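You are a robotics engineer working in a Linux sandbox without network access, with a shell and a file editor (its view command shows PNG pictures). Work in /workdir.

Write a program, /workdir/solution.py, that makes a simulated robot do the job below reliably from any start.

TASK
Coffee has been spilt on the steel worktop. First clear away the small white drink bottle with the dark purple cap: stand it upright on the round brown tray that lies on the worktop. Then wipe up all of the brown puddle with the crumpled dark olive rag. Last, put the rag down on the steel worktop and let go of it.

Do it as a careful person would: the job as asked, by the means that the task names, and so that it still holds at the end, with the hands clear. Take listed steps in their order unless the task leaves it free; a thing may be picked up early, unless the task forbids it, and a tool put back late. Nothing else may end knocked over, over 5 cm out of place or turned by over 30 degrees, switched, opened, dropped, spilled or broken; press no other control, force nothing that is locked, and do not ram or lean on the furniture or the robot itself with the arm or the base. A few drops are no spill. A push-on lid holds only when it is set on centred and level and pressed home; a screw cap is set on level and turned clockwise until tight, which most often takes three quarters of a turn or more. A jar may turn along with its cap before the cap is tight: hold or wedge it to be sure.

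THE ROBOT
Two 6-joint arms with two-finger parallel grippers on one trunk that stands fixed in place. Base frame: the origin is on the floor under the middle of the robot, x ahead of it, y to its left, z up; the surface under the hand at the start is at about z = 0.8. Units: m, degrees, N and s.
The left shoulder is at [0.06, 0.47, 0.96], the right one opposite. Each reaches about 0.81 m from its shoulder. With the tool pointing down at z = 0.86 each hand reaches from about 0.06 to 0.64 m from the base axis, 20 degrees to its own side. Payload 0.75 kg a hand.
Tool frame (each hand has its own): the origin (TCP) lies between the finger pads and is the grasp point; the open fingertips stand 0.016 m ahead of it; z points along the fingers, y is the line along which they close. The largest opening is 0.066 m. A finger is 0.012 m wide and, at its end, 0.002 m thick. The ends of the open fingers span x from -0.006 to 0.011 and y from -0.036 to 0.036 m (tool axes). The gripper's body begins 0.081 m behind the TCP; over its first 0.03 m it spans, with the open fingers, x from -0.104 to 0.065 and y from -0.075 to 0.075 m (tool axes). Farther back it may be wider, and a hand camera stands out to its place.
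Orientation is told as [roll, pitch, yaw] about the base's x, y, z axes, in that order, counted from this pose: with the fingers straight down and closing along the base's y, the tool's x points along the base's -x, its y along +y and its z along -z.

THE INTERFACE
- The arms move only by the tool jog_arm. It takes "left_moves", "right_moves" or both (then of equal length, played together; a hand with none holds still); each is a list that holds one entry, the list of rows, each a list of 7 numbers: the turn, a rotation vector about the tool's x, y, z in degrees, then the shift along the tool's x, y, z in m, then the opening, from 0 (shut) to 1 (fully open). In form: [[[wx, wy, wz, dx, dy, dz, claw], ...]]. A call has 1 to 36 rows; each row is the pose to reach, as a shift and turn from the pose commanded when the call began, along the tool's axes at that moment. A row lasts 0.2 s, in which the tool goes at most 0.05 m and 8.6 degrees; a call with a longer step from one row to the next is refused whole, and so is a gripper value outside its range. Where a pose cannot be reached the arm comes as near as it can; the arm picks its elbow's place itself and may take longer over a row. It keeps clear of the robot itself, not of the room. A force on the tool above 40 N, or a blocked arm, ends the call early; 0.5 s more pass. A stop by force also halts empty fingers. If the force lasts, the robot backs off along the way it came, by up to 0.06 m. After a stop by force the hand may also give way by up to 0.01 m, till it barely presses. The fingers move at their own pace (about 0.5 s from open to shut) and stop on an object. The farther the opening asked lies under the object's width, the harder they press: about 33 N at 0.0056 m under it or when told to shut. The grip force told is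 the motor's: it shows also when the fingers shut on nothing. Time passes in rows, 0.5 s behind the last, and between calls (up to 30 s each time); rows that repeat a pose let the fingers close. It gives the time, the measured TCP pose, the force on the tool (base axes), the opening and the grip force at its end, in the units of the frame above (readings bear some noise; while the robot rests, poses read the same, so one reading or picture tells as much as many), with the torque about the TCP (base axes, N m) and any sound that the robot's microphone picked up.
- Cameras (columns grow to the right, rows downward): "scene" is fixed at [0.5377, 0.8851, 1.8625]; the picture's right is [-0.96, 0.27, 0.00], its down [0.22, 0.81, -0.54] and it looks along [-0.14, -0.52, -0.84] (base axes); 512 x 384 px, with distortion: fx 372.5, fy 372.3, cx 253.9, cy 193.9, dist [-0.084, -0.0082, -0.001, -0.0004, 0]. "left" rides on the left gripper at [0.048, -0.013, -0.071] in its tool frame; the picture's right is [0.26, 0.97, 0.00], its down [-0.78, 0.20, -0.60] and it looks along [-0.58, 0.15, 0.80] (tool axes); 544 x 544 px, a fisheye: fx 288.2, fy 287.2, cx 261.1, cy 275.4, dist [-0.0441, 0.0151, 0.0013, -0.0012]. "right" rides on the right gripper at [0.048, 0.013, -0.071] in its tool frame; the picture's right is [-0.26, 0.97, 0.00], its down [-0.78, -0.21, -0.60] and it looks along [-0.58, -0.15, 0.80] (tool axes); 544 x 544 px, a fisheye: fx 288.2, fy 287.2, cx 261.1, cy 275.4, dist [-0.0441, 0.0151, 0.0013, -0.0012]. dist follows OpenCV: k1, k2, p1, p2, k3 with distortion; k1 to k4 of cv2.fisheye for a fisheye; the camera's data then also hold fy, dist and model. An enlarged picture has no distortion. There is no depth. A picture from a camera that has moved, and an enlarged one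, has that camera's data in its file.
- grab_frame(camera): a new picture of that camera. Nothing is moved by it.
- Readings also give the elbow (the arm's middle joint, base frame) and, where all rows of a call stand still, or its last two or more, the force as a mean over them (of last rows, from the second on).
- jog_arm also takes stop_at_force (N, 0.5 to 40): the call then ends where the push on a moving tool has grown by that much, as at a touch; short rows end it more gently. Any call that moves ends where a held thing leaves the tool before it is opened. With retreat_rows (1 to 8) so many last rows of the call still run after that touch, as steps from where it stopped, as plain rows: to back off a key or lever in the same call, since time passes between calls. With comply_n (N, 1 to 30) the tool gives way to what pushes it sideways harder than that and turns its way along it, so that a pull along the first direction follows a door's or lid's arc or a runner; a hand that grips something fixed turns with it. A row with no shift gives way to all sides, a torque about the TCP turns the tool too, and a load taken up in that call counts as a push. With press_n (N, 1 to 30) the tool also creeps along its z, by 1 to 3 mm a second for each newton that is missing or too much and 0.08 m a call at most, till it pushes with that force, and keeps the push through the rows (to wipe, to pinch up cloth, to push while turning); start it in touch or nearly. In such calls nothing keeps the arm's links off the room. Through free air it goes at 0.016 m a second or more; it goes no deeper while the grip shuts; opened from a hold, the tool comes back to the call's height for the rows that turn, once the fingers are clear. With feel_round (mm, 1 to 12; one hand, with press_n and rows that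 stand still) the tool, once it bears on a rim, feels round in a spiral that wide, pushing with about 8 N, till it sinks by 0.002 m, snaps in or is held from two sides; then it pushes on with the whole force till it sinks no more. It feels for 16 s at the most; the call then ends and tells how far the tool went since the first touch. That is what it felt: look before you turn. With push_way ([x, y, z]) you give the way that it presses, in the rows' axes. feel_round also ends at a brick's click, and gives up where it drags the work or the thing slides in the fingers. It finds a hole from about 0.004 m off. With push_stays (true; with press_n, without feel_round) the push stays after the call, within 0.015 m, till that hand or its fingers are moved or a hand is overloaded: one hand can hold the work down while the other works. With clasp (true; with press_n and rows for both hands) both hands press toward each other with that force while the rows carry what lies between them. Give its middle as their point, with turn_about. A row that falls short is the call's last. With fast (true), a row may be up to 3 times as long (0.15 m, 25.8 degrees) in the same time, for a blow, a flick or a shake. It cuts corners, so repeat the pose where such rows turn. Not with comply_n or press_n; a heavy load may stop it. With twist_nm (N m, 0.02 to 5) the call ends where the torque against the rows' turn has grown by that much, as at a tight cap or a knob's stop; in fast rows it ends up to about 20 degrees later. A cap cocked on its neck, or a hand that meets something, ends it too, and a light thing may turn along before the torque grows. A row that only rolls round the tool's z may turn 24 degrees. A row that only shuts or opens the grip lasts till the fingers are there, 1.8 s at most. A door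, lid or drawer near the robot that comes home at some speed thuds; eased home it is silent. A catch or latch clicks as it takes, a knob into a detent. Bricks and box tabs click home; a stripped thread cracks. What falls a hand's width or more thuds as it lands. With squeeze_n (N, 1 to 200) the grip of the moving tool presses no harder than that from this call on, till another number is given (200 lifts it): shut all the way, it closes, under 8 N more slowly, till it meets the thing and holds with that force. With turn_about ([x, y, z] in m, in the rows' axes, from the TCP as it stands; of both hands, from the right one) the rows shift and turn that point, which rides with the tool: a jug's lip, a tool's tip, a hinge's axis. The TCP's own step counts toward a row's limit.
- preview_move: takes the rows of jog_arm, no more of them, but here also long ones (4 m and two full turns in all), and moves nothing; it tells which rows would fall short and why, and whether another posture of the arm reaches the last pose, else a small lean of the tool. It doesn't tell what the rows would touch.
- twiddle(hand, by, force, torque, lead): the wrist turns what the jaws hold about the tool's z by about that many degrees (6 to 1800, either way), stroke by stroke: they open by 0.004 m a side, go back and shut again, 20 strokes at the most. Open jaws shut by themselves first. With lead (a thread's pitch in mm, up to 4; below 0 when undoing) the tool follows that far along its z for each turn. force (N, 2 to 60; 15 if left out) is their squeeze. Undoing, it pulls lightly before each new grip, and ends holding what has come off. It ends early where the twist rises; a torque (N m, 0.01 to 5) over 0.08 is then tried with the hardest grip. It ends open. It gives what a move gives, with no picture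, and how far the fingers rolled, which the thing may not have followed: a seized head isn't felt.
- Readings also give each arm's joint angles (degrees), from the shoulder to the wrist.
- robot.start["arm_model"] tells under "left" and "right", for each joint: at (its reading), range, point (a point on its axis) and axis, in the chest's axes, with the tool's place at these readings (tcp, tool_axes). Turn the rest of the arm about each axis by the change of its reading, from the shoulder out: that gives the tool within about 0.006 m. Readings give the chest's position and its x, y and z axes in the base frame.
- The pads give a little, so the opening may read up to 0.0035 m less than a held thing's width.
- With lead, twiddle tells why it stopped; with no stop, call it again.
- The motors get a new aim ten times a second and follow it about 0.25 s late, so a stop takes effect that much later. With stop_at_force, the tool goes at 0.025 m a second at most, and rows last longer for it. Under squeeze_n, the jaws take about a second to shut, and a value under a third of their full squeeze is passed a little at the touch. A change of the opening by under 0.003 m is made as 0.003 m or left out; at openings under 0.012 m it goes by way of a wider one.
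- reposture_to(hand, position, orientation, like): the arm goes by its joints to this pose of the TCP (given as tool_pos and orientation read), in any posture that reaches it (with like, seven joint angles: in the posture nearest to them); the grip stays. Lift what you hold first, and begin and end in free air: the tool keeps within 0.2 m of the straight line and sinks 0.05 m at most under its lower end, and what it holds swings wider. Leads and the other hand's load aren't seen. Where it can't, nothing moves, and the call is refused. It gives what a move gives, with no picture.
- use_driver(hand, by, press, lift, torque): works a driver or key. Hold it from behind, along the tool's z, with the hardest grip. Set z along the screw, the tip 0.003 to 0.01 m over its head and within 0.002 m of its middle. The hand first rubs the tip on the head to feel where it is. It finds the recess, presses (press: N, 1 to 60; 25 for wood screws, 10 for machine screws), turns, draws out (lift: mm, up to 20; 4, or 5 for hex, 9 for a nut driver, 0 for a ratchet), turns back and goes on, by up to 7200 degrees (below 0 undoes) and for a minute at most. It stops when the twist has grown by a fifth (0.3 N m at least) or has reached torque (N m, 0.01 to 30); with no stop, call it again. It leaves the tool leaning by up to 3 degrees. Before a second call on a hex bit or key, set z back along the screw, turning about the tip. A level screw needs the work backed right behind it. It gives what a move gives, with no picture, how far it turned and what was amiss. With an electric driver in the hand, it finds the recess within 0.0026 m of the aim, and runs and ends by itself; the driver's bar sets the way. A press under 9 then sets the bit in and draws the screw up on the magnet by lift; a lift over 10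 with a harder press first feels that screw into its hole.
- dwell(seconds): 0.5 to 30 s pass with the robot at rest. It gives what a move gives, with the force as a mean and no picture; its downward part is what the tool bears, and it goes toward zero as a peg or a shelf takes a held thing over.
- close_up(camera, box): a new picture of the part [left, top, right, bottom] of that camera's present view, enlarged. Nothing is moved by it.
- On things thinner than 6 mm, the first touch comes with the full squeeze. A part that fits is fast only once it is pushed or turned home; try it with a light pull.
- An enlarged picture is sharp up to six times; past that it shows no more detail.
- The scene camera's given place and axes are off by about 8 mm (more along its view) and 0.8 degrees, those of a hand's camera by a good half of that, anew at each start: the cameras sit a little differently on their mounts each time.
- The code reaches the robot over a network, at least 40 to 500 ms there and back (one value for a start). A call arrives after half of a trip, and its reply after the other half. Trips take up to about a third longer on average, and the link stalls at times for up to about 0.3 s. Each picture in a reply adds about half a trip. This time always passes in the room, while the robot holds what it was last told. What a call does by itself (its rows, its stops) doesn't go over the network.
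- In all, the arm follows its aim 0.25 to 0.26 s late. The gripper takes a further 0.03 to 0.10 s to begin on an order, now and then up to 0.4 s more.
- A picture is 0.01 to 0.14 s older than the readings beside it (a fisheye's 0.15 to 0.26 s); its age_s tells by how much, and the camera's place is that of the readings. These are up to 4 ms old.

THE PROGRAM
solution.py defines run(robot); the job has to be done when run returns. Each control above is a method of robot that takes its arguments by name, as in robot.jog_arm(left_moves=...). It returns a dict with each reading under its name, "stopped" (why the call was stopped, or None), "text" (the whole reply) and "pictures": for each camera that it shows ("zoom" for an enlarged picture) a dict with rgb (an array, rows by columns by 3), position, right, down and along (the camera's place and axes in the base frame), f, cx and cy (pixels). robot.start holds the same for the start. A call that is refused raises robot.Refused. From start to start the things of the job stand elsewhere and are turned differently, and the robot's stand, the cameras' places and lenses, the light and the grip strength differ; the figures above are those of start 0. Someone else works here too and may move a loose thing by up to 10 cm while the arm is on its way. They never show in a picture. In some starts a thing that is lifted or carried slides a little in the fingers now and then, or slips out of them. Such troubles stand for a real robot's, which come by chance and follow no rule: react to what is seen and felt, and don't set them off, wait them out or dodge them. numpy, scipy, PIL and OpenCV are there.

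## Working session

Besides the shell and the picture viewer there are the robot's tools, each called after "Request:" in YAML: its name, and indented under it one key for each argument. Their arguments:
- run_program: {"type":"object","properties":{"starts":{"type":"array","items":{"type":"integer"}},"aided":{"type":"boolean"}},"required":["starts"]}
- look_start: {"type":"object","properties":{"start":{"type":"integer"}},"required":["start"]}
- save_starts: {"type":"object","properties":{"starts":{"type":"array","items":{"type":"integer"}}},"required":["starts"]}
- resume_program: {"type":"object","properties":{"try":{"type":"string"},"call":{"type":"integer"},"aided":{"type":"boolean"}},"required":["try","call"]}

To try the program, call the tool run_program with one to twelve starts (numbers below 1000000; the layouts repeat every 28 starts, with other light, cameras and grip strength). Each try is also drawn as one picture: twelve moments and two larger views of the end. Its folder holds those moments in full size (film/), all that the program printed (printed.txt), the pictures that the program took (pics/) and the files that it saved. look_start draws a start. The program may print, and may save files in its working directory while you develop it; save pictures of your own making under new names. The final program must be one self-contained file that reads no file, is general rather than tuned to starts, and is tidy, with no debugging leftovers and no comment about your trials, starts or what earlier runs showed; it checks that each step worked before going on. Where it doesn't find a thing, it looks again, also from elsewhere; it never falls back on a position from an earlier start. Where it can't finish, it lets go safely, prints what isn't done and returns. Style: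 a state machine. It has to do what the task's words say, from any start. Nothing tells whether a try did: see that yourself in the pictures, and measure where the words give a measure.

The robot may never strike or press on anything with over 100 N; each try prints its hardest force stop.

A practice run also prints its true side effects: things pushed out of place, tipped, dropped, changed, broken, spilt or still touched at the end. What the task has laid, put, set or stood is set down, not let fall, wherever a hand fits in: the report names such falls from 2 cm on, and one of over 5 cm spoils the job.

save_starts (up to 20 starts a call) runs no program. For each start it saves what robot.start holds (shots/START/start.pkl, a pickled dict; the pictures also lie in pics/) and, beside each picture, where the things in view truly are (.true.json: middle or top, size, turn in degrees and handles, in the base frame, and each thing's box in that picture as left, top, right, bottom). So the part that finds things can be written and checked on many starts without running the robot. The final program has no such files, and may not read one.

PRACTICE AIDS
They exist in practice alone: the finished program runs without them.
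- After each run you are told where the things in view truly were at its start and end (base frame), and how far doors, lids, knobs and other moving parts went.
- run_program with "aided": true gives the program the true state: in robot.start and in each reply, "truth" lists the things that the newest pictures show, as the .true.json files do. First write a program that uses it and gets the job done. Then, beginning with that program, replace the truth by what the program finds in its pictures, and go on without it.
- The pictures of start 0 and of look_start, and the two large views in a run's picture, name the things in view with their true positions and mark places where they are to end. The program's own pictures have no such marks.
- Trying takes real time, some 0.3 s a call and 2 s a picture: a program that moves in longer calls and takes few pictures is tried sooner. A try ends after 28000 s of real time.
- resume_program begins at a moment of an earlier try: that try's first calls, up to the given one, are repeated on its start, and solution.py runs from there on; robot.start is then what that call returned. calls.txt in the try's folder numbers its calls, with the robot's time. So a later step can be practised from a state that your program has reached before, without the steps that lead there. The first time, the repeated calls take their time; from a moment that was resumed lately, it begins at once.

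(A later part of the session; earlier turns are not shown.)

Request:
run_program:
  starts: [43,49,50,51,52,53,54,55]
  aided: true

```text
start 43: the program ran to its end; ended at 241 s after 117 calls; force stops 0; side effects: none; picture: runs/018_start43/film.png
truly, at the start (base frame, m): yoghurt drink bottle middle [0.414, -0.124, 0.893], turned 92.0 degrees; serving tray middle [0.48, 0.13, 0.812], turned -90.0 degrees; wiping rag middle [0.528, -0.175, 0.814], its own corners [[0.463, -0.123, 0.802], [0.552, -0.093, 0.802], [0.533, -0.085, 0.804], [0.459, -0.285, 0.811]], 31% lying open; steel worktop top [0.5, 0.15, 0.8], turned -90.0 degrees; bottle cap middle [0.414, -0.124, 0.98], turned 92.0 degrees
truly, at the end (base frame, m): yoghurt drink bottle middle [0.5, 0.116, 0.898], turned 113.0 degrees; serving tray middle [0.48, 0.13, 0.812], turned -90.0 degrees; wiping rag middle [0.529, -0.182, 0.814], its own corners [[0.477, -0.152, 0.802], [0.545, -0.1, 0.802], [0.532, -0.099, 0.802], [0.486, -0.22, 0.802]], 25% lying open; steel worktop top [0.5, 0.15, 0.8], turned -90.0 degrees; scale power key middle [0.44, -0.462, 0.823], slid to -0.0 (shut 0.0, open 0.002); coffee cup middle [0.311, 0.663, 0.834], turned -178.0 degrees; scale tare key middle [0.459, -0.597, 0.823], slid to -0.0 (shut 0.0, open 0.002); bottle cap middle [0.628, -0.54, 1.106], turned 20.0 degrees; coffee cup middle [0.508, 0.528, 0.834], turned -117.0 degrees; bar scale middle [0.506, -0.522, 0.815], turned -82.0 degrees; bottle cap middle [0.664, -0.446, 1.034], turned -98.0 degrees; saucer middle [0.52, 0.389, 0.81], turned -90.0 degrees; blood orange syrup bottle middle [0.628, -0.54, 0.957], turned 20.0 degrees; coffee cup middle [0.495, 0.698, 0.834], turned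 -156.0 degrees; bottle cap middle [0.5, 0.116, 0.985], turned 113.0 degrees; coconut milk bottle middle [0.664, -0.446, 0.919], turned -98.0 degrees
truly, parts that move: scale power key slides from 0 (shut) to 2 (open) mm: -0 at the start, -0 to -0 on the way, -0 at the end; scale tare key slides from 0 (shut) to 2 (open) mm: -0 at the start, -0 to -0 on the way, -0 at the end
Done: the bottle stands on the tray, the puddle is wiped up, the rag is put down.
find_bott@0 choose_ca@5 hover_by_@5 grasp_cap@7 carry_bot@25 set_bottl@33 check_bot@39 find_spil@43 locate_ra@47 pinch_rag@51 wipe@63 recover_r@75 locate_ra@78 pinch_rag@80 wipe@91 put_rag_d@101 check_wor@109 t 241.0

start 49: the program ran to its end; ended at 235 s after 114 calls; force stops 0; side effects: none; picture: runs/018_start49/film.png
truly, at the start (base frame, m): yoghurt drink bottle middle [0.442, 0.002, 0.893], turned -178.0 degrees; serving tray middle [0.53, 0.23, 0.812], turned -90.0 degrees; wiping rag middle [0.578, -0.075, 0.814], its own corners [[0.513, -0.023, 0.802], [0.602, 0.007, 0.802], [0.583, 0.014, 0.804], [0.509, -0.185, 0.811]], 31% lying open; steel worktop top [0.55, 0.25, 0.8], turned -90.0 degrees; bottle cap middle [0.442, 0.002, 0.98], turned -178.0 degrees; scale power key middle [0.49, -0.363, 0.823], slid to -0.0 (shut 0.0, open 0.002)
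truly, at the end (base frame, m): yoghurt drink bottle middle [0.573, 0.229, 0.898], turned -152.0 degrees; serving tray middle [0.53, 0.23, 0.812], turned -90.0 degrees; wiping rag middle [0.578, -0.096, 0.815], its own corners [[0.555, -0.05, 0.802], [0.577, -0.01, 0.802], [0.556, -0.014, 0.802], [0.544, -0.163, 0.802]], 24% lying open; steel worktop top [0.55, 0.25, 0.8], turned -90.0 degrees; scale tare key middle [0.509, -0.497, 0.823], slid to -0.0 (shut 0.0, open 0.002); scale power key middle [0.49, -0.363, 0.823], slid to -0.0 (shut 0.0, open 0.002); bottle cap middle [0.573, 0.229, 0.985], turned -152.0 degrees; bottle cap middle [0.678, -0.44, 1.106], turned 20.0 degrees; coffee cup middle [0.361, 0.763, 0.834], turned -178.0 degrees; bar scale middle [0.556, -0.422, 0.815], turned -82.0 degrees; saucer middle [0.571, 0.489, 0.81], turned -90.0 degrees; coffee cup middle [0.558, 0.628, 0.834], turned -117.0 degrees; blood orange syrup bottle middle [0.678, -0.44, 0.957], turned 20.0 degrees
truly, parts that move: scale power key slides from 0 (shut) to 2 (open) mm: -0 at the start, -0 to -0 on the way, -0 at the end; scale tare key slides from 0 (shut) to 2 (open) mm: -0 at the start, -0 to -0 on the way, -0 at the end
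Done: the bottle stands on the tray, the puddle is wiped up, the rag is put down.
find_bott@0 choose_ca@4 hover_by_@4 grasp_cap@6 carry_bot@19 set_bottl@27 check_bot@33 find_spil@37 locate_ra@41 pinch_rag@45 wipe@57 recover_r@69 locate_ra@72 pinch_rag@74 wipe@85 put_rag_d@96 check_wor@106 t 234.7

start 50: the program ran to its end; ended at 246 s after 119 calls; force stops 0; side effects: none; picture: runs/018_start50/film.png
truly, at the start (base frame, m): yoghurt drink bottle middle [0.464, -0.062, 0.893], turned 77.0 degrees; serving tray middle [0.53, 0.18, 0.812], turned -90.0 degrees; wiping rag middle [0.578, -0.125, 0.814], its own corners [[0.513, -0.073, 0.802], [0.602, -0.043, 0.802], [0.583, -0.036, 0.804], [0.509, -0.235, 0.811]], 31% lying open; steel worktop top [0.55, 0.2, 0.8], turned -90.0 degrees; bottle cap middle [0.464, -0.062, 0.98], turned 77.0 degrees; scale power key middle [0.49, -0.413, 0.823], slid to -0.0 (shut 0.0, open 0.002); bar scale middle [0.556, -0.472, 0.815], turned -82.0 degrees; bottle cap middle [0.736, -0.303, 0.949], turned -110.0 degrees; mint sprig middle [0.723, -0.233, 0.837], turned -90.0 degrees
truly, at the end (base frame, m): yoghurt drink bottle middle [0.503, 0.199, 0.898], turned 97.0 degrees; serving tray middle [0.53, 0.18, 0.812], turned -90.0 degrees; wiping rag middle [0.573, -0.131, 0.812], its own corners [[0.497, -0.094, 0.802], [0.581, -0.051, 0.802], [0.553, -0.054, 0.803], [0.515, -0.182, 0.802]], 29% lying open; steel worktop top [0.55, 0.2, 0.8], turned -90.0 degrees; scale power key middle [0.49, -0.413, 0.823], slid to -0.0 (shut 0.0, open 0.002); scale tare key middle [0.509, -0.547, 0.823], slid to -0.0 (shut 0.0, open 0.002); coffee cup middle [0.361, 0.713, 0.834], turned -178.0 degrees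; bottle cap middle [0.503, 0.199, 0.985], turned 97.0 degrees; bar scale middle [0.556, -0.472, 0.815], turned -82.0 degrees; bottle cap middle [0.678, -0.49, 1.106], turned 20.0 degrees; coffee cup middle [0.558, 0.578, 0.834], turned -117.0 degrees; saucer middle [0.571, 0.439, 0.81], turned -90.0 degrees; blood orange syrup bottle middle [0.678, -0.49, 0.957], turned 20.0 degrees
truly, parts that move: scale power key slides from 0 (shut) to 2 (open) mm: -0 at the start, -0 to -0 on the way, -0 at the end; scale tare key slides from 0 (shut) to 2 (open) mm: -0 at the start, -0 to -0 on the way, -0 at the end
STOP 16 carry_bottle stopped in row 3 (left hand): the held thing left the tool; the commanded pose is now the 
Done: the bottle stands on the tray, the puddle is wiped up, the rag is put down.
find_bott@0 choose_ca@5 hover_by_@5 grasp_cap@7 carry_bot@13 recover_b@16 find_bott@19 choose_ca@22 hover_by_@22 grasp_cap@24 carry_bot@30 set_bottl@39 check_bot@45 find_spil@49 locate_ra@51 pinch_rag@53 wipe@63 recover_r@75 locate_ra@78 pinch_rag@80 wipe@91 put_rag_d@102 check_wor@111 t 246.0

start 51: the program ran to its end; ended at 230 s after 112 calls; force stops 0; side effects: none; picture: runs/018_start51/film.png
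truly, at the start (base frame, m): yoghurt drink bottle middle [0.395, -0.094, 0.893], turned 92.0 degrees; serving tray middle [0.48, 0.13, 0.812], turned -90.0 degrees; wiping rag middle [0.528, -0.175, 0.814], its own corners [[0.463, -0.123, 0.802], [0.552, -0.093, 0.802], [0.533, -0.085, 0.804], [0.459, -0.285, 0.811]], 31% lying open; steel worktop top [0.5, 0.15, 0.8], turned -90.0 degrees; bottle cap middle [0.395, -0.094, 0.98], turned 93.0 degrees; scale power key middle [0.44, -0.462, 0.823], slid to -0.0 (shut 0.0, open 0.002); bottle cap middle [0.686, -0.353, 0.949], turned -110.0 degrees; bottle cap middle [0.664, -0.446, 1.034], turned -98.0 degrees; mint sprig middle [0.673, -0.283, 0.837], turned -90.0 degrees; ribbed glass middle [0.673, -0.283, 0.836], turned -90.0 degrees; bar spoon middle [0.736, -0.225, 0.959], turned 132.0 degrees; squeeze bottle middle [0.686, -0.353, 0.869], turned -110.0 degrees; steel muddler middle [0.719, -0.254, 0.883], turned -90.0 degrees; coconut milk bottle middle [0.664, -0.446, 0.919], turned -98.0 degrees; long muddler middle [0.772, -0.229, 0.977], turned -90.0 degrees; bar scale middle [0.506, -0.522, 0.815], turned -82.0 degrees
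truly, at the end (base frame, m): yoghurt drink bottle middle [0.44, 0.063, 0.898], turned 99.0 degrees; serving tray middle [0.48, 0.13, 0.812], turned -90.0 degrees; wiping rag middle [0.531, -0.182, 0.813], its own corners [[0.49, -0.129, 0.802], [0.532, -0.095, 0.802], [0.519, -0.101, 0.805], [0.466, -0.218, 0.802]], 28% lying open; steel worktop top [0.5, 0.15, 0.8], turned -90.0 degrees; scale power key middle [0.44, -0.462, 0.823], slid to -0.0 (shut 0.0, open 0.002); coffee cup middle [0.311, 0.663, 0.834], turned -178.0 degrees; scale tare key middle [0.459, -0.597, 0.823], slid to -0.0 (shut 0.0, open 0.002); bottle cap middle [0.628, -0.54, 1.106], turned 20.0 degrees; coffee cup middle [0.508, 0.528, 0.834], turned -117.0 degrees; bar scale middle [0.506, -0.522, 0.815], turned -82.0 degrees; saucer middle [0.52, 0.389, 0.81], turned -90.0 degrees; bottle cap middle [0.664, -0.446, 1.034], turned -98.0 degrees; blood orange syrup bottle middle [0.628, -0.54, 0.957], turned 20.0 degrees; coffee cup middle [0.495, 0.698, 0.834], turned -156.0 degrees; coconut milk bottle middle [0.664, -0.446, 0.919], turned -98.0 degrees; dish rack middle [0.696, 0.585, 0.966], turned -90.0 degrees
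truly, parts that move: scale power key slides from 0 (shut) to 2 (open) mm: -0 at the start, -0 to -0 on the way, -0 at the end; scale tare key slides from 0 (shut) to 2 (open) mm: -0 at the start, -0 to -0 on the way, -0 at the end
Done: the bottle stands on the tray, the puddle is wiped up, the rag is put down.
find_bott@0 choose_ca@6 hover_by_@7 grasp_cap@9 carry_bot@20 set_bottl@26 check_bot@31 find_spil@35 locate_ra@39 pinch_rag@43 wipe@55 recover_r@67 locate_ra@70 pinch_rag@72 wipe@84 put_rag_d@95 check_wor@104 t 230.4

start 52: the program ran to its end; ended at 238 s after 121 calls; force stops 0; side effects: none; picture: runs/018_start52/film.png
truly, at the start (base frame, m): yoghurt drink bottle middle [0.416, -0.056, 0.893], turned 82.0 degrees; serving tray middle [0.567, 0.174, 0.812], turned 90.0 degrees; wiping rag middle [0.528, -0.125, 0.814], its own corners [[0.463, -0.073, 0.802], [0.552, -0.043, 0.802], [0.533, -0.036, 0.804], [0.459, -0.235, 0.811]], 31% lying open; steel worktop top [0.5, 0.2, 0.8], turned -90.0 degrees; bottle cap middle [0.416, -0.056, 0.98], turned 82.0 degrees
truly, at the end (base frame, m): yoghurt drink bottle middle [0.574, 0.161, 0.898], turned 104.0 degrees; serving tray middle [0.567, 0.174, 0.812], turned 90.0 degrees; wiping rag middle [0.539, -0.134, 0.817], its own corners [[0.521, -0.111, 0.802], [0.552, -0.044, 0.802], [0.539, -0.045, 0.802], [0.48, -0.174, 0.802]], 24% lying open; steel worktop top [0.5, 0.2, 0.8], turned -90.0 degrees; scale power key middle [0.44, -0.413, 0.823], slid to -0.0 (shut 0.0, open 0.002); scale tare key middle [0.459, -0.547, 0.823], slid to -0.0 (shut 0.0, open 0.002); bottle cap middle [0.628, -0.49, 1.106], turned 20.0 degrees; bar scale middle [0.506, -0.472, 0.815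], turned -82.0 degrees; coffee cup middle [0.311, 0.713, 0.834], turned -178.0 degrees; coffee cup middle [0.508, 0.578, 0.834], turned -117.0 degrees; saucer middle [0.521, 0.439, 0.81], turned -90.0 degrees; blood orange syrup bottle middle [0.628, -0.49, 0.957], turned 20.0 degrees; bottle cap middle [0.664, -0.396, 1.034], turned -98.0 degrees; bottle cap middle [0.648, -0.668, 1.034], turned -145.0 degrees; coconut milk bottle middle [0.664, -0.396, 0.919], turned -98.0 degrees; bottle cap middle [0.72, -0.512, 1.081], turned -140.0 degrees
truly, parts that move: scale power key slides from 0 (shut) to 2 (open) mm: -0 at the start, -0 to -0 on the way, -0 at the end; scale tare key slides from 0 (shut) to 2 (open) mm: -0 at the start, -0 to -0 on the way, -0 at the end
STOP 16 carry_bottle stopped in row 3 (left hand): the held thing left the tool; the commanded pose is now the 
Done: the bottle stands on the tray, the puddle is wiped up, the rag is put down.
find_bott@0 choose_ca@5 hover_by_@5 grasp_cap@7 carry_bot@13 recover_b@16 find_bott@19 choose_ca@22 hover_by_@22 grasp_cap@24 carry_bot@30 set_bottl@39 check_bot@45 find_spil@49 locate_ra@53 pinch_rag@55 wipe@66 recover_r@78 locate_ra@81 pinch_rag@83 wipe@95 put_rag_d@105 check_wor@113 t 238.1

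start 53: the program ran to its end; ended at 266 s after 107 calls; force stops 0; side effects: none; picture: runs/018_start53/film.png
truly, at the start (base frame, m): yoghurt drink bottle middle [0.435, -0.048, 0.893], turned 89.0 degrees; serving tray middle [0.53, 0.18, 0.812], turned -90.0 degrees; wiping rag middle [0.578, -0.125, 0.814], its own corners [[0.513, -0.073, 0.802], [0.602, -0.043, 0.802], [0.583, -0.035, 0.804], [0.509, -0.235, 0.811]], 31% lying open; steel worktop top [0.55, 0.2, 0.8], turned -90.0 degrees; bottle cap middle [0.435, -0.048, 0.98], turned 89.0 degrees; scale power key middle [0.49, -0.412, 0.823], slid to -0.0 (shut 0.0, open 0.002)
truly, at the end (base frame, m): yoghurt drink bottle middle [0.554, 0.179, 0.898], turned 113.0 degrees; serving tray middle [0.53, 0.18, 0.812], turned -90.0 degrees; wiping rag middle [0.583, -0.146, 0.813], its own corners [[0.519, -0.123, 0.802], [0.58, -0.056, 0.802], [0.573, -0.058, 0.805], [0.535, -0.186, 0.802]], 28% lying open; steel worktop top [0.55, 0.2, 0.8], turned -90.0 degrees; scale power key middle [0.49, -0.412, 0.823], slid to -0.0 (shut 0.0, open 0.002); coffee cup middle [0.361, 0.713, 0.834], turned -178.0 degrees; scale tare key middle [0.509, -0.547, 0.823], slid to -0.0 (shut 0.0, open 0.002); bar scale middle [0.556, -0.472, 0.815], turned -82.0 degrees; bottle cap middle [0.678, -0.49, 1.106], turned 20.0 degrees; coffee cup middle [0.558, 0.578, 0.834], turned -117.0 degrees; saucer middle [0.57, 0.439, 0.81], turned -90.0 degrees; bottle cap middle [0.554, 0.179, 0.985], turned 113.0 degrees; blood orange syrup bottle middle [0.678, -0.49, 0.957], turned 20.0 degrees
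truly, parts that move: scale power key slides from 0 (shut) to 2 (open) mm: -0 at the start, -0 to -0 on the way, -0 at the end; scale tare key slides from 0 (shut) to 2 (open) mm: -0 at the start, -0 to -0 on the way, -0 at the end; right middle cupboard door turns from 0 (shut) to 108 (open) degrees: 0 at the start, 0 to 0 on the way, 0 at the end
Done: the bottle stands on the tray, the puddle is wiped up, the rag is put down.
find_bott@0 choose_ca@5 hover_by_@5 grasp_cap@7 carry_bot@14 set_bottl@23 check_bot@29 find_spil@33 locate_ra@35 pinch_rag@39 wipe@51 recover_r@63 locate_ra@66 pinch_rag@68 wipe@79 put_rag_d@90 check_wor@99 t 265.6

start 54: the program ran to its end; ended at 217 s after 105 calls; force stops 0; side effects: none; picture: runs/018_start54/film.png
truly, at the start (base frame, m): yoghurt drink bottle middle [0.398, 0.003, 0.893], turned 91.0 degrees; serving tray middle [0.48, 0.23, 0.812], turned -90.0 degrees; wiping rag middle [0.528, -0.075, 0.814], its own corners [[0.463, -0.023, 0.802], [0.552, 0.007, 0.802], [0.533, 0.015, 0.804], [0.459, -0.185, 0.811]], 31% lying open; steel worktop top [0.5, 0.25, 0.8], turned -90.0 degrees; bottle cap middle [0.398, 0.003, 0.98], turned 91.0 degrees; scale power key middle [0.44, -0.362, 0.823], slid to -0.0 (shut 0.0, open 0.002); bottle cap middle [0.686, -0.253, 0.949], turned -110.0 degrees; mint sprig middle [0.673, -0.183, 0.837], turned -90.0 degrees; ribbed glass middle [0.673, -0.183, 0.836], turned -90.0 degrees; bottle cap middle [0.664, -0.346, 1.034], turned -98.0 degrees; bar spoon middle [0.736, -0.125, 0.959], turned 132.0 degrees; bar scale middle [0.506, -0.422, 0.815], turned -82.0 degrees; squeeze bottle middle [0.686, -0.253, 0.869], turned -110.0 degrees; steel muddler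 middle [0.719, -0.154, 0.883], turned -90.0 degrees; coconut milk bottle middle [0.664, -0.346, 0.919], turned -98.0 degrees; long muddler middle [0.772, -0.129, 0.977], turned -90.0 degrees
truly, at the end (base frame, m): yoghurt drink bottle middle [0.481, 0.208, 0.898], turned 117.0 degrees; serving tray middle [0.48, 0.23, 0.812], turned -90.0 degrees; wiping rag middle [0.54, -0.088, 0.816], its own corners [[0.481, -0.071, 0.802], [0.527, -0.015, 0.802], [0.521, -0.021, 0.807], [0.505, -0.138, 0.802]], 24% lying open; steel worktop top [0.5, 0.25, 0.8], turned -90.0 degrees; scale tare key middle [0.459, -0.497, 0.823], slid to -0.0 (shut 0.0, open 0.002); scale power key middle [0.44, -0.362, 0.823], slid to -0.0 (shut 0.0, open 0.002); bottle cap middle [0.481, 0.208, 0.985], turned 117.0 degrees; bottle cap middle [0.628, -0.44, 1.106], turned 20.0 degrees; bar scale middle [0.506, -0.422, 0.815], turned -82.0 degrees; saucer middle [0.52, 0.489, 0.81], turned -90.0 degrees; blood orange syrup bottle middle [0.628, -0.44, 0.957], turned 20.0 degrees; coffee cup middle [0.508, 0.628, 0.834], turned -117.0 degrees; coffee cup middle [0.311, 0.763, 0.834], turned -178.0 degrees; bottle cap middle [0.648, -0.618, 1.034], turned -145.0 degrees; bottle cap middle [0.664, -0.346, 1.034], turned -98.0 degrees; bottle cap middle [0.72, -0.462, 1.081], turned -140.0 degrees
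truly, parts that move: scale power key slides from 0 (shut) to 2 (open) mm: -0 at the start, -0 to -0 on the way, -0 at the end; scale tare key slides from 0 (shut) to 2 (open) mm: -0 at the start, -0 to -0 on the way, -0 at the end
Done: the bottle stands on the tray, the puddle is wiped up, the rag is put down.
find_bott@0 choose_ca@5 hover_by_@5 grasp_cap@7 carry_bot@14 set_bottl@21 check_bot@27 find_spil@31 locate_ra@35 pinch_rag@39 wipe@50 recover_r@62 locate_ra@65 pinch_rag@67 wipe@78 put_rag_d@88 check_wor@97 t 216.5

start 55: the program ran to its end; ended at 207 s after 105 calls; force stops 0; side effects: none; picture: runs/018_start55/film.png
truly, at the start (base frame, m): yoghurt drink bottle middle [0.413, -0.038, 0.893], turned 96.0 degrees; serving tray middle [0.474, 0.216, 0.812], turned 87.0 degrees; wiping rag middle [0.528, -0.075, 0.814], its own corners [[0.463, -0.023, 0.802], [0.552, 0.007, 0.802], [0.533, 0.014, 0.804], [0.459, -0.185, 0.811]], 31% lying open; steel worktop top [0.5, 0.25, 0.8], turned -90.0 degrees; bottle cap middle [0.413, -0.038, 0.98], turned 96.0 degrees; saucer middle [0.521, 0.489, 0.81], turned -90.0 degrees
truly, at the end (base frame, m): yoghurt drink bottle middle [0.455, 0.223, 0.898], turned 117.0 degrees; serving tray middle [0.474, 0.216, 0.812], turned 87.0 degrees; wiping rag middle [0.538, -0.09, 0.813], its own corners [[0.491, -0.046, 0.802], [0.569, -0.006, 0.802], [0.552, -0.003, 0.803], [0.475, -0.119, 0.802]], 28% lying open; steel worktop top [0.5, 0.25, 0.8], turned -90.0 degrees; bottle cap middle [0.455, 0.223, 0.985], turned 117.0 degrees; scale tare key middle [0.459, -0.497, 0.823], slid to -0.0 (shut 0.0, open 0.002); scale power key middle [0.44, -0.363, 0.823], slid to -0.0 (shut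 0.0, open 0.002); bottle cap middle [0.628, -0.44, 1.106], turned 20.0 degrees; bar scale middle [0.506, -0.422, 0.815], turned -82.0 degrees; saucer middle [0.521, 0.489, 0.81], turned -90.0 degrees; coffee cup middle [0.508, 0.628, 0.834], turned -117.0 degrees; coffee cup middle [0.311, 0.763, 0.834], turned -178.0 degrees; blood orange syrup bottle middle [0.628, -0.44, 0.957], turned 20.0 degrees; bottle cap middle [0.648, -0.618, 1.034], turned -145.0 degrees; bottle cap middle [0.664, -0.346, 1.034], turned -98.0 degrees
truly, parts that move: scale power key slides from 0 (shut) to 2 (open) mm: -0 at the start, -0 to -0 on the way, -0 at the end; scale tare key slides from 0 (shut) to 2 (open) mm: -0 at the start, -0 to -0 on the way, -0 at the end
Done: the bottle stands on the tray, the puddle is wiped up, the rag is put down.
find_bott@0 choose_ca@5 hover_by_@5 grasp_cap@7 carry_bot@13 set_bottl@22 check_bot@28 find_spil@32 locate_ra@36 pinch_rag@40 wipe@51 recover_r@63 locate_ra@66 pinch_rag@68 wipe@79 put_rag_d@89 check_wor@97 t 207.2
```

```bash
cd /workdir; ls; ls src dev; cat build.sh; wc -l src/*; ls runs | tail -20
```

```text
__pycache__
build.sh
dev
pics
runs
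shots
show.py
solution.py
src
start0
tmp
dev:
base0.py
bottleonly.py
cam0.py
e1.py
e2.py
e3.py
e4.py
e5.py
e6.py
e7.py
e8.py
endpics.py
load.py
mont.py
nostart.py
o1.py
onepass.py
ragdrop.py
righthand.py
shuffle.py
st1.py
t_area.py
t_area2.py
t_cap.py
t_cap2.py
t_cap3.py
t_cap4.py
t_cap5.py
t_force.py
t_lens.py
t_mask.py
t_mask2.py
t_mover.py
t_stain.py
t_tips.py
trace.py
views.py

src:
10_head.py
20_vision.py
30_hand.py
40_job.py
#!/bin/bash
cd /workdir
if [ "$1" = final ]; then cat src/*.py > solution.py; else cat src/*.py dev/trace.py "$@" > solution.py; fi
python3 -m py_compile solution.py && wc -l solution.py
   66 src/10_head.py
  299 src/20_vision.py
  129 src/30_hand.py
  328 src/40_job.py
  822 total
014_start43
014_start9
015_start9
016_start16
016_start23
016_start43
016_start45
016_start46
016_start47
016_start48
016_start9
017_start16
018_start43
018_start49
018_start50
018_start51
018_start52
018_start53
018_start54
018_start55
```

```bash
cd /workdir; cat src/10_head.py src/20_vision.py
```

```text
"""Stand the drink bottle on the tray, wipe up the coffee with the rag, put the rag down.

The job is a state machine (class Job): every state does one step, checks its result and
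names the next state. Lengths are in metres and angles in degrees, in the base frame.
"""
from collections import Counter

import cv2
import numpy as np
from scipy import ndimage
from scipy.optimize import least_squares
from scipy.spatial import cKDTree
from scipy.spatial.transform import Rotation

# The worktop and the things of the job.
TOP_Z = 0.8
WORK_X, WORK_Y = (0.15, 0.80), (-0.45, 0.50)    # the part of the room that is searched
FARTHEST_X = 0.72                               # nothing farther off can be worked on
CAP_RADIUS, CAP_HEIGHT = 0.0198, 0.021
CAP_ABOVE_FOOT = 0.18                           # middle of the cap over the bottle's foot
BOTTLE_RADIUS = 0.0315
TRAY_RADIUS, TRAY_RIM, TRAY_FLOOR = 0.178, 0.024, 0.005
RAG_HEIGHT, RAG_SPREAD = 0.04, 0.12

# The robot.
SHOULDER = {"left": np.array([0.06, 0.47, 0.96]), "right": np.array([0.06, -0.47, 0.96])}
# The fingers tilt outward as the hand reaches farther. That keeps the elbow bent: a straight
# arm feels little but its own friction. Reaches from the shoulder, and the tilts that go with them:
CAP_REACH, CAP_TILT = (0.62, 0.76), (40, 70)
WORK_REACH, WORK_TILT = (0.53, 0.70), (0, 42)
TIP_CORNER = np.array([0.008, 0.033, 0.016])    # an open finger's inner corner, in the tool frame
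TOOL_DOWN = np.diag([-1.0, 1.0, -1.0])
UP = np.array([0.0, 0.0, 1.0])

# How the job is done.
OVER_BOTTLE, OVER_RAG = 1.10, 0.94              # heights of the TCP for travel
LIFT = 0.040                                    # the carried bottle just clears the tray's rim
ON_TRAY = 0.10                                  # the bottle ends this near the tray's middle
LANE, WIPE_MARGIN = 0.03, 0.025
TOUCH, PINCH_PRESS = 4, 5                       # forces in N
LOOK_SPOTS = [(0.36, -0.15), (0.36, 0.0), (0.36, -0.3), (0.5, -0.25), (0.5, 0.0), (0.54, -0.13)]


def unit(v):
    return v / np.linalg.norm(v, axis=-1, keepdims=True)


def at_height(point, z):
    return np.array([point[0], point[1], z])


def flat_distance(a, b):
    return float(np.hypot(a[0] - b[0], a[1] - b[1]))


def across(axis):
    """Two unit vectors square to the axis and to each other."""
    u = unit(np.cross(axis, np.eye(3)[np.argmin(np.abs(axis))]))
    return u, np.cross(axis, u)


def circle(count):
    angles = np.linspace(0, 2 * np.pi, count, endpoint=False)
    return np.stack([np.cos(angles), np.sin(angles)], -1)


# ---------------------------------------------------------------- pictures

class View:
    """A picture with its camera: maps between pixels and the base frame."""

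    # What the open fingers and the gripper hide in the right hand's picture, as directions
    # (pixels from the lens centre over the focal length). The left hand's is its mirror image.
    GRIPPER = np.array([(-1.2, 0.08), (-0.68, 0.06), (-0.33, -0.20), (-0.24, -0.16), (-0.30, 0.80),
                        (0.58, 0.66), (0.36, 0.05), (0.22, -0.34), (0.62, -0.28), (1.2, -0.22),
                        (1.2, 1.2), (-1.2, 1.2)])

    def __init__(self, picture, camera):
        self.camera = camera
        self.rgb = np.ascontiguousarray(picture["rgb"])
        self.position = np.array(picture["position"], float)
        self.axes = np.array([picture["right"], picture["down"], picture["along"]], float).T
        self.focal = np.array([picture["f"], picture.get("fy", picture["f"])])
        self.centre = np.array([picture["cx"], picture["cy"]])
        self.dist = np.array(picture.get("dist", np.zeros(5)), float)
        self.fisheye = picture.get("model") == "fisheye"

    def _fisheye_gain(self, angle):
        return np.polyval([*self.dist[::-1], 1.0], angle ** 2)

    def _distort(self, xy):
        k1, k2, p1, p2, k3 = self.dist
        x, y = xy[..., 0], xy[..., 1]
        r2 = x * x + y * y
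        gain = 1 + r2 * (k1 + r2 * (k2 + r2 * k3))
        return np.stack([x * gain + 2 * p1 * x * y + p2 * (r2 + 2 * x * x),
                         y * gain + p1 * (r2 + 2 * y * y) + 2 * p2 * x * y], -1)

    def project(self, points):
        """Pixels of points; what the lens can't see lands far outside the picture."""
        q = (np.asarray(points, float) - self.position) @ self.axes
        off_axis = np.hypot(q[..., 0], q[..., 1]) + 1e-12
        angle = np.arctan2(off_axis, q[..., 2])
        if self.fisheye:
            xy = q[..., :2] * (angle * self._fisheye_gain(angle) / off_axis)[..., None]
        else:
            xy = self._distort(q[..., :2] / np.maximum(q[..., 2:], 1e-3))
        return np.where((angle < 1.02)[..., None], xy * self.focal + self.centre, -1e4)

    def rays(self, pixels):
        xy = (np.asarray(pixels, float) - self.centre) / self.focal
        if self.fisheye:
            radius = np.linalg.norm(xy, axis=-1, keepdims=True) + 1e-12
            angle = radius
            for _ in range(8):
                angle = radius / self._fisheye_gain(angle)
            q = np.concatenate([xy * np.sin(angle) / radius, np.cos(angle)], -1)
        else:
            ideal = xy
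            for _ in range(10):
                ideal = ideal + xy - self._distort(ideal)
            q = np.concatenate([ideal, np.ones_like(ideal[..., :1])], -1)
        return unit(q @ self.axes.T)

    def on_plane(self, ray, z):
        return self.position + ray * (z - self.position[2]) / min(ray[2], -0.02)

    def clear_pixels(self):
        """Mask of the pixels that show the room rather than the camera's own hand."""
        mask = np.ones(self.rgb.shape[:2], np.uint8)
        if self.fisheye:
            outline = self.GRIPPER * [1 if self.camera == "right" else -1, 1]
            cv2.fillPoly(mask, [np.int32(outline * self.focal + self.centre)], 0)
        return mask

    def log_colour(self, blur):
        return cv2.GaussianBlur(np.log(self.rgb.astype(np.float32) + 8), (0, 0), blur)


class TopView:
    """A picture redrawn as seen from above, true to scale in the plane at height z."""

    def __init__(self, view, z, cell, x_range=WORK_X, y_range=WORK_Y):
        self.cell = cell
        x, y = np.meshgrid(np.arange(*x_range, cell), np.arange(*y_range, cell), indexing="ij")
        self.xy = np.stack([x, y], -1)
        pixels = view.project(np.stack([x, y, np.full_like(x, z)], -1)).astype(np.float32)
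        self.colour = cv2.remap(view.log_colour(0.8), pixels, None, cv2.INTER_LINEAR)
        clear = cv2.remap(view.clear_pixels(), pixels, None, cv2.INTER_NEAREST)
        self.seen = cv2.erode(clear, np.ones((3, 3), np.uint8)) > 0
        red, green, blue = np.moveaxis(self.colour, -1, 0)
        self.light = (red + green + blue) / 3
        self.redness, self.yellowness = red - green, green - blue

    def distance_to(self, point):
        return np.linalg.norm(self.xy - np.asarray(point)[:2], axis=-1)

    def disc(self, radius):
        size = 2 * int(round(radius / self.cell)) + 1
        return cv2.getStructuringElement(cv2.MORPH_ELLIPSE, (size, size))

    def morph(self, mask, operation, radius):
        return cv2.morphologyEx(mask.astype(np.uint8), operation, self.disc(radius)) > 0

    def patches(self, mask, least_area):
        labels, count = ndimage.label(mask)
        sizes = np.bincount(labels.ravel()) * self.cell ** 2
        return [ndimage.binary_fill_holes(labels == k)
                for k in range(1, count + 1) if sizes[k] >= least_area]

    def surroundings(self, patch, near, far):
        distance = ndimage.distance_transform_edt(~patch) * self.cell
        return (distance > near) & (distance <= far)

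    def excess(self, channel, width):
        """How far the channel rises over its level nearby, for things narrower than the width."""
        size = int(width / self.cell) | 1
        known = np.where(self.seen, channel, np.inf)
        level = ndimage.minimum_filter(ndimage.median_filter(known, 5), size)
        level = ndimage.maximum_filter(np.where(self.seen & np.isfinite(level), level, -np.inf), size)
        return np.where(self.seen & np.isfinite(level), channel - level, 0.0)


# ---------------------------------------------------------------- finding things

def find_lens(view, attitude, stated):
    """The true place of a hand's camera in the tool frame, from where it sees the open fingertips.
    None if they don't stand out from what lies behind them."""
    cell = 0.0004
    x, y = np.meshgrid(np.arange(-0.02, 0.03, cell), np.arange(-0.06, 0.06, cell), indexing="ij")
    plane = np.stack([x, y, np.full_like(x, TIP_CORNER[2])], -1)
    pixels = view.project(view.position + (plane - stated) @ attitude.T).astype(np.float32)
    light = np.minimum(cv2.remap(view.log_colour(0.8), pixels, None, cv2.INTER_LINEAR).mean(-1), np.log(110))
    up, out = np.meshgrid(np.arange(-35, 13) * cell, np.arange(-12, 36) * cell, indexing="ij")
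    beside_finger = (up > -0.37 * out) | (out < np.maximum(0, -0.5 * (up + 0.01)))
    corners = []
    for way in (1, -1):
        half = np.s_[:, ::way]
        outer = np.s_[:, light.shape[1] // 2:]
        match = cv2.matchTemplate(np.float32(light[half][outer]), np.float32(beside_finger), cv2.TM_CCOEFF_NORMED)
        if match.max() < 0.75:
            return None
        row, column = np.unravel_index(np.argmax(match), match.shape)
        corners.append(plane[half][outer][row + 35, column + 12])
    scale = 2 * TIP_CORNER[1] / (corners[0][1] - corners[1][1])
    lens = TIP_CORNER * [1, 0, 1] - scale * (np.mean(corners, 0) - stated)
    return lens if abs(corners[0][0] - corners[1][0]) < 0.003 and np.linalg.norm(lens - stated) < 0.02 else None


def purple_outlines(view):
    """Outlines of the purple patches in the picture, as rays. Shade and glints dull the colour,
    so each patch is outlined a few times, with more and more of the dull parts."""
    red, green, blue = np.moveaxis(view.log_colour(1.3), -1, 0)
    masks = [(blue + red - 2 * green > magenta) & (blue - green > blueness)
             for magenta, blueness in ((0.15, -0.06), (0.08, -0.14), (0.0, -0.25))]
    outlines = []
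    for mask in masks:
        mask = cv2.morphologyEx(mask.astype(np.uint8), cv2.MORPH_CLOSE, np.ones((3, 3), np.uint8))
        for contour in cv2.findContours(mask, cv2.RETR_EXTERNAL, cv2.CHAIN_APPROX_NONE)[0]:
            if cv2.contourArea(contour) < 30:
                continue
            patch = cv2.drawContours(np.zeros_like(mask), [contour], -1, 1, cv2.FILLED)
            size = int(cv2.distanceTransform(patch, cv2.DIST_L2, 3).max() / 2) | 1
            patch = cv2.morphologyEx(patch, cv2.MORPH_OPEN, cv2.getStructuringElement(cv2.MORPH_ELLIPSE, (size, size)))
            pieces = cv2.findContours(patch, cv2.RETR_EXTERNAL, cv2.CHAIN_APPROX_NONE)[0]
            if pieces and masks[0][patch > 0].mean() > 0.1:
                outlines.append(view.rays(max(pieces, key=cv2.contourArea)[:, 0]))
    return outlines


def fit_cap(view, outline, axis=UP):
    """Middle of the cap whose silhouette fits the outline, and the misfit relative to its radius."""
    sight = unit(outline.mean(0))
    plane = np.array(across(sight))
    ways = circle(24)

    def extent(rays):
        return ((rays @ plane.T) / (rays @ sight)[:, None] @ ways.T).max(0)

    seen = extent(outline)
    rim = CAP_RADIUS * circle(48) @ np.array(across(axis))
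    shape = np.vstack([rim + axis * CAP_HEIGHT / 2, rim - axis * CAP_HEIGHT / 2])
    fit = least_squares(lambda c: (extent(shape + c) - seen) / seen.mean(),
                        sight * CAP_RADIUS / seen.mean(), loss="soft_l1", f_scale=0.04)
    return view.position + fit.x, float(np.sqrt(np.mean(fit.fun ** 2)))


def whiteness(view, points):
    """The share of the points that show something much lighter than the cap, and not strongly coloured."""
    pixels = np.round(view.project(points)).astype(int)
    inside = np.all((pixels >= 0) & (pixels < view.rgb.shape[1::-1]), axis=1)
    colours = view.rgb[pixels[inside, 1], pixels[inside, 0]].astype(float)
    if len(colours) == 0:
        return 0.0
    return float(np.mean((colours[:, 1] > 30) & (colours.min(1) > 0.2 * colours.max(1))))


def find_cap(view):
    """Middle of the upright bottle's cap, or None. Its distance is a weighted mean of what its
    apparent size tells and what the height of a standing bottle's cap tells."""
    best, least = None, 1.0
    for outline in purple_outlines(view):
        cap, misfit = fit_cap(view, outline)
        distance, sight = np.linalg.norm(cap - view.position), unit(cap - view.position)
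        too_high = cap[2] - TOP_Z - CAP_ABOVE_FOOT
        size_error, height_error = distance * min(0.03 + distance ** 2, 0.25), 0.015 + 0.04 * distance
        error = np.hypot(size_error * sight[2], height_error)
        cap = cap - sight * too_high * sight[2] * (size_error / error) ** 2
        body = cap - np.linspace(0.035, 0.06, 6)[:, None] * UP
        in_reach = WORK_X[0] < cap[0] < WORK_X[1] and WORK_Y[0] < cap[1] < WORK_Y[1]
        wrongness = np.hypot(misfit / (0.07 + 5 / len(outline)), too_high / (2.5 * error))
        if in_reach and wrongness < least and whiteness(view, body) > 0.6:
            best, least = cap, wrongness
    return best


def find_tray(view):
    """Middle of the tray (a dark disc of known size with lighter steel round it), or None."""
    top = TopView(view, TOP_Z + TRAY_RIM / 2, 0.005, (WORK_X[0] - 0.1, WORK_X[1] + 0.2),
                  (WORK_Y[0] - 0.1, WORK_Y[1] + 0.2))
    light = np.where(top.seen, top.light, np.nan)
    votes = np.zeros(light.shape)
    ways = circle(72)
    for way in ways:
        inner, outer = (ndimage.shift(light, -np.round(way * radius / top.cell), order=0, cval=np.nan)
                        for radius in (TRAY_RADIUS - 0.012, TRAY_RADIUS + 0.02))
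        votes += np.nan_to_num(np.clip((outer - inner) / 0.6, -0.5, 1))
    votes = ndimage.gaussian_filter(votes / len(ways), 1.5)
    peak = np.unravel_index(np.argmax(votes), votes.shape)
    return at_height(top.xy[peak], TOP_Z + TRAY_FLOOR) if votes[peak] > 0.4 else None




class Patch:
    """Something that lies on the worktop, as a top view shows it."""

    def __init__(self, top, mask):
        self.points = top.xy[mask]
        self.area = len(self.points) * top.cell ** 2
        self.middle = at_height(self.points.mean(0), TOP_Z)
        self.depth = ndimage.distance_transform_edt(mask)[mask] * top.cell
        self.core = self.points[self.depth > 0.8 * self.depth.max()].mean(0)
        around = top.surroundings(mask, 0.012, 0.03) & top.seen
        self.redness, self.yellowness, self.light = (
            np.median(channel[mask & top.seen]) - (np.median(channel[around]) if around.any() else np.inf)
            for channel in (top.redness, top.yellowness, top.light))
        paler = top.yellowness[around] < np.median(top.yellowness[mask & top.seen]) - self.yellowness / 2
        self.enclosed = paler.sum() / max(around.sum(), 1)


def view_round(view, spot, z, radius):
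    return TopView(view, z, 0.003, (spot[0] - radius, spot[0] + radius), (spot[1] - radius, spot[1] + radius))


def worktop_patches(view, spot, z, tray):
    """The patches near a spot that are darker and yellower than the steel round them."""
    top = view_round(view, spot, z, 0.32)
    top.seen &= top.distance_to(tray) > TRAY_RADIUS
    mask = (top.excess(top.yellowness, 0.18) > 0.13) & (top.excess(-top.light, 0.18) > 0.25)
    mask = top.morph(top.morph(mask, cv2.MORPH_CLOSE, 0.003), cv2.MORPH_OPEN, 0.004)
    patches = [Patch(top, patch) for patch in top.patches(mask, 5e-4)]
    return [patch for patch in patches if patch.enclosed > 0.85 and patch.middle[0] < FARTHEST_X
            and flat_distance(patch.middle, spot) < 0.2]


def find_puddle(view, spot, tray):
    """The largest coffee-brown patch near the spot, or None."""
    brown = [patch for patch in worktop_patches(view, spot, TOP_Z, tray)
             if patch.light < -0.3 and patch.redness > 0.2 and patch.yellowness > 1.1 * patch.redness]
    return max(brown, key=lambda patch: patch.area, default=None)


def find_rag(view, spot, tray):
    """The broadest dark olive patch of the rag's size near the spot, or None. Coffee may have browned it."""
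    olive = [patch for patch in worktop_patches(view, spot, TOP_Z + RAG_HEIGHT / 2, tray)
             if 0.008 < patch.area < 0.045 and patch.depth.max() > 0.025 and patch.light < -0.45
             and patch.yellowness > 0.18 and patch.redness < 0.55 * patch.yellowness]
    return max(olive, key=lambda patch: patch.depth.max(), default=None)


def rag_lies_at(view, spot):
    """Whether the spot looks like the rag all round, against the lightest steel nearby."""
    top = view_round(view, spot, TOP_Z + RAG_HEIGHT / 2, 0.15)
    under = top.seen & (top.distance_to(spot) < 0.025)
    if not under.any():
        return False
    return np.mean(top.light[under] < np.percentile(top.light[top.seen], 85) - 0.35) > 0.9


def find_stains(view, spill):
    """The places at and near the spill that are still browner than the steel round them."""
    top = view_round(view, spill.middle, TOP_Z, np.ptp(spill.points, axis=0).max() / 2 + 0.09)
    away = cKDTree(spill.points).query(top.xy)[0]
    top.seen &= away < 0.06
    x, y = np.moveaxis(top.xy - spill.middle[:2], -1, 0)
    terms = np.stack([np.ones_like(x), x, y, x * x, x * y, y * y], -1)
    tint = ndimage.gaussian_filter(top.redness + top.yellowness, 0.8)
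    steel = top.seen
    for _ in range(6):
        brown = tint - terms @ np.linalg.lstsq(terms[steel], tint[steel], rcond=None)[0]
        steel = top.seen & (np.abs(brown) < 3 * np.median(np.abs(brown[top.seen])))
    inside = ndimage.binary_erosion(top.seen)
    stains = [top.xy[patch] for patch in top.patches(top.seen & (brown > 0.07), 2e-5) if inside[patch].all()]
    return np.vstack(stains) if stains else None
```

```bash
cd /workdir; cat src/30_hand.py
```

```text
# ---------------------------------------------------------------- moving

class Hand:
    """One arm with its gripper and camera. Moves are steps from the measured pose, so that
    repeating a move takes out what the soft joints have left undone."""

    MOST_ROWS = 36

    def __init__(self, robot, name):
        self.robot, self.name = robot, name
        self.shoulder = SHOULDER[name]
        self.claw = 1.0
        self._read(robot.start)
        self._brightest = View(robot.start["pictures"][name], name)
        self._stated_lens = self.lens = (self._brightest.position - self.position) @ self.attitude
        self._first_attitude = self.attitude

    def _read(self, reply):
        self.position = np.array(reply[f"{self.name}_tool_pos"], float)
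        turn = Rotation.from_euler("xyz", reply[f"{self.name}_orientation"], degrees=True)
        self.attitude = turn.as_matrix() @ TOOL_DOWN
        self.opening = reply[f"{self.name}_opening"]
        self.stopped = reply.get("stopped")

    def look(self):
        """The hand's picture, with the camera put where the fingertips show it to be. The fingers
        stand out as what stays dark in all the pictures that were taken with them open."""
        view = View(self.robot.grab_frame(camera=self.name)["pictures"][self.name], self.name)
        if self.opening > 0.065:
            self._brightest.rgb = np.maximum(self._brightest.rgb, view.rgb)
            lens = find_lens(self._brightest, self._first_attitude, self._stated_lens)
            self.lens = self.lens if lens is None else lens
        view.position = self.position + self.attitude @ self.lens
        return view

    def look_closely(self, points):
        """An enlarged picture of the points."""
        view = self.look()
        pixels = np.clip(view.project(points), 0, view.rgb.shape[1::-1])
        box = [int(edge) for edge in (*pixels.min(0), *pixels.max(0))]
        close = View(self.robot.close_up(camera=self.name, box=box)["pictures"]["zoom"], self.name)
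        close.position = view.position
        return close

    def jog(self, shifts, turns=None, **options):
        """Plays rows of shifts and turns, given in base axes. Tells whether all of them ran."""
        shifts = np.asarray(shifts, float)
        turns = np.zeros_like(shifts) if turns is None else turns
        rows = np.column_stack([turns @ self.attitude, shifts @ self.attitude, np.full(len(shifts), self.claw)])
        self._read(self.robot.jog_arm(**{f"{self.name}_moves": [rows.tolist()]}, **options))
        return self.stopped is None

    def move(self, point, attitude=None, pace=0.04):
        """Goes straight to a pose, easing in and out, by at most the pace in a row."""
        attitude = self.attitude if attitude is None else attitude
        shift = point - self.position
        turn = Rotation.from_matrix(attitude @ self.attitude.T).as_rotvec(degrees=True)
        length = max(np.linalg.norm(shift), np.linalg.norm(turn) / 200)
        count = int(np.clip(np.ceil(1.5 * length / pace), 1, self.MOST_ROWS - 1))
        share = np.minimum(np.arange(1, count + 2) / count, 1)[:, None]
        share = share ** 2 * (3 - 2 * share)
        return self.jog(share * shift, share * turn)

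    def settle(self, point, attitude=None, within=0.004, pace=0.04):
        """Moves to a pose and corrects till the hand has got there. Tells whether it has."""
        attitude = self.attitude if attitude is None else attitude
        for _ in range(6):
            if not self.move(point, attitude, pace):
                return False
            if np.linalg.norm(point - self.position) < within:
                return True
        return np.linalg.norm(point - self.position) < within + 0.005

    def travel(self, point, attitude, height):
        """Goes to a pose by a way that first rises to the height."""
        if self.position[2] < height - 0.02 and not self.move(at_height(self.position, height)):
            return False
        return self.settle(point, attitude, within=0.025)

    def press_down(self, force, lowest):
        """Sinks till the hand bears on something with the force. Tells whether it does."""
        for call in range(12):
            before = self.position[2]
            if before < lowest or not self.jog(np.zeros((14, 3)), **self._pressing(force)):
                return False
            if call > 0 and before - self.position[2] < 0.0015:
                return True
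        return False

    def _pressing(self, force):
        return {"press_n": force, "push_way": (-UP @ self.attitude).tolist()}

    def sweep(self, path, force):
        """Slides along the corners of a level path while pressing down. Tells whether it got through."""
        corners = np.vstack([self.position[:2], path])
        rows = np.vstack([np.linspace(a, b, int(np.linalg.norm(b - a) / 0.015) + 2)[1:]
                          for a, b in zip(corners, corners[1:])])
        start = corners[0]
        for part in np.array_split(rows, len(rows) // self.MOST_ROWS + 1):
            if not self.jog(np.column_stack([part - start, np.zeros(len(part))]), **self._pressing(force)):
                return False
            start = part[-1]
        return True

    def grip(self, claw, force=None):
        """Opens or shuts the fingers, pressing down if a force is given, and waits till they rest."""
        self.claw = claw
        self.jog(np.zeros((6, 3)), **(self._pressing(force) if force else {}))
        for _ in range(4):
            before = self.opening
            self.jog(np.zeros((1, 3)))
            if abs(self.opening - before) < 0.001:
                break

    def bearing(self, point):
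        return np.degrees(np.arctan2(point[1] - self.shoulder[1], point[0] - self.shoulder[0]))

    def facing(self, point, tilt):
        """The attitude with the fingers tilted from straight down, away from the shoulder."""
        return Rotation.from_euler("yz", [-tilt, self.bearing(point)], degrees=True).as_matrix() @ TOOL_DOWN

    def reach_to(self, point):
        return flat_distance(point, self.shoulder)

    def within(self, point, reach):
        """The point, or the nearest one to it that is no farther out from the shoulder than the reach."""
        return point - unit(at_height(point - self.shoulder, 0)) * max(0.0, self.reach_to(point) - reach)
```

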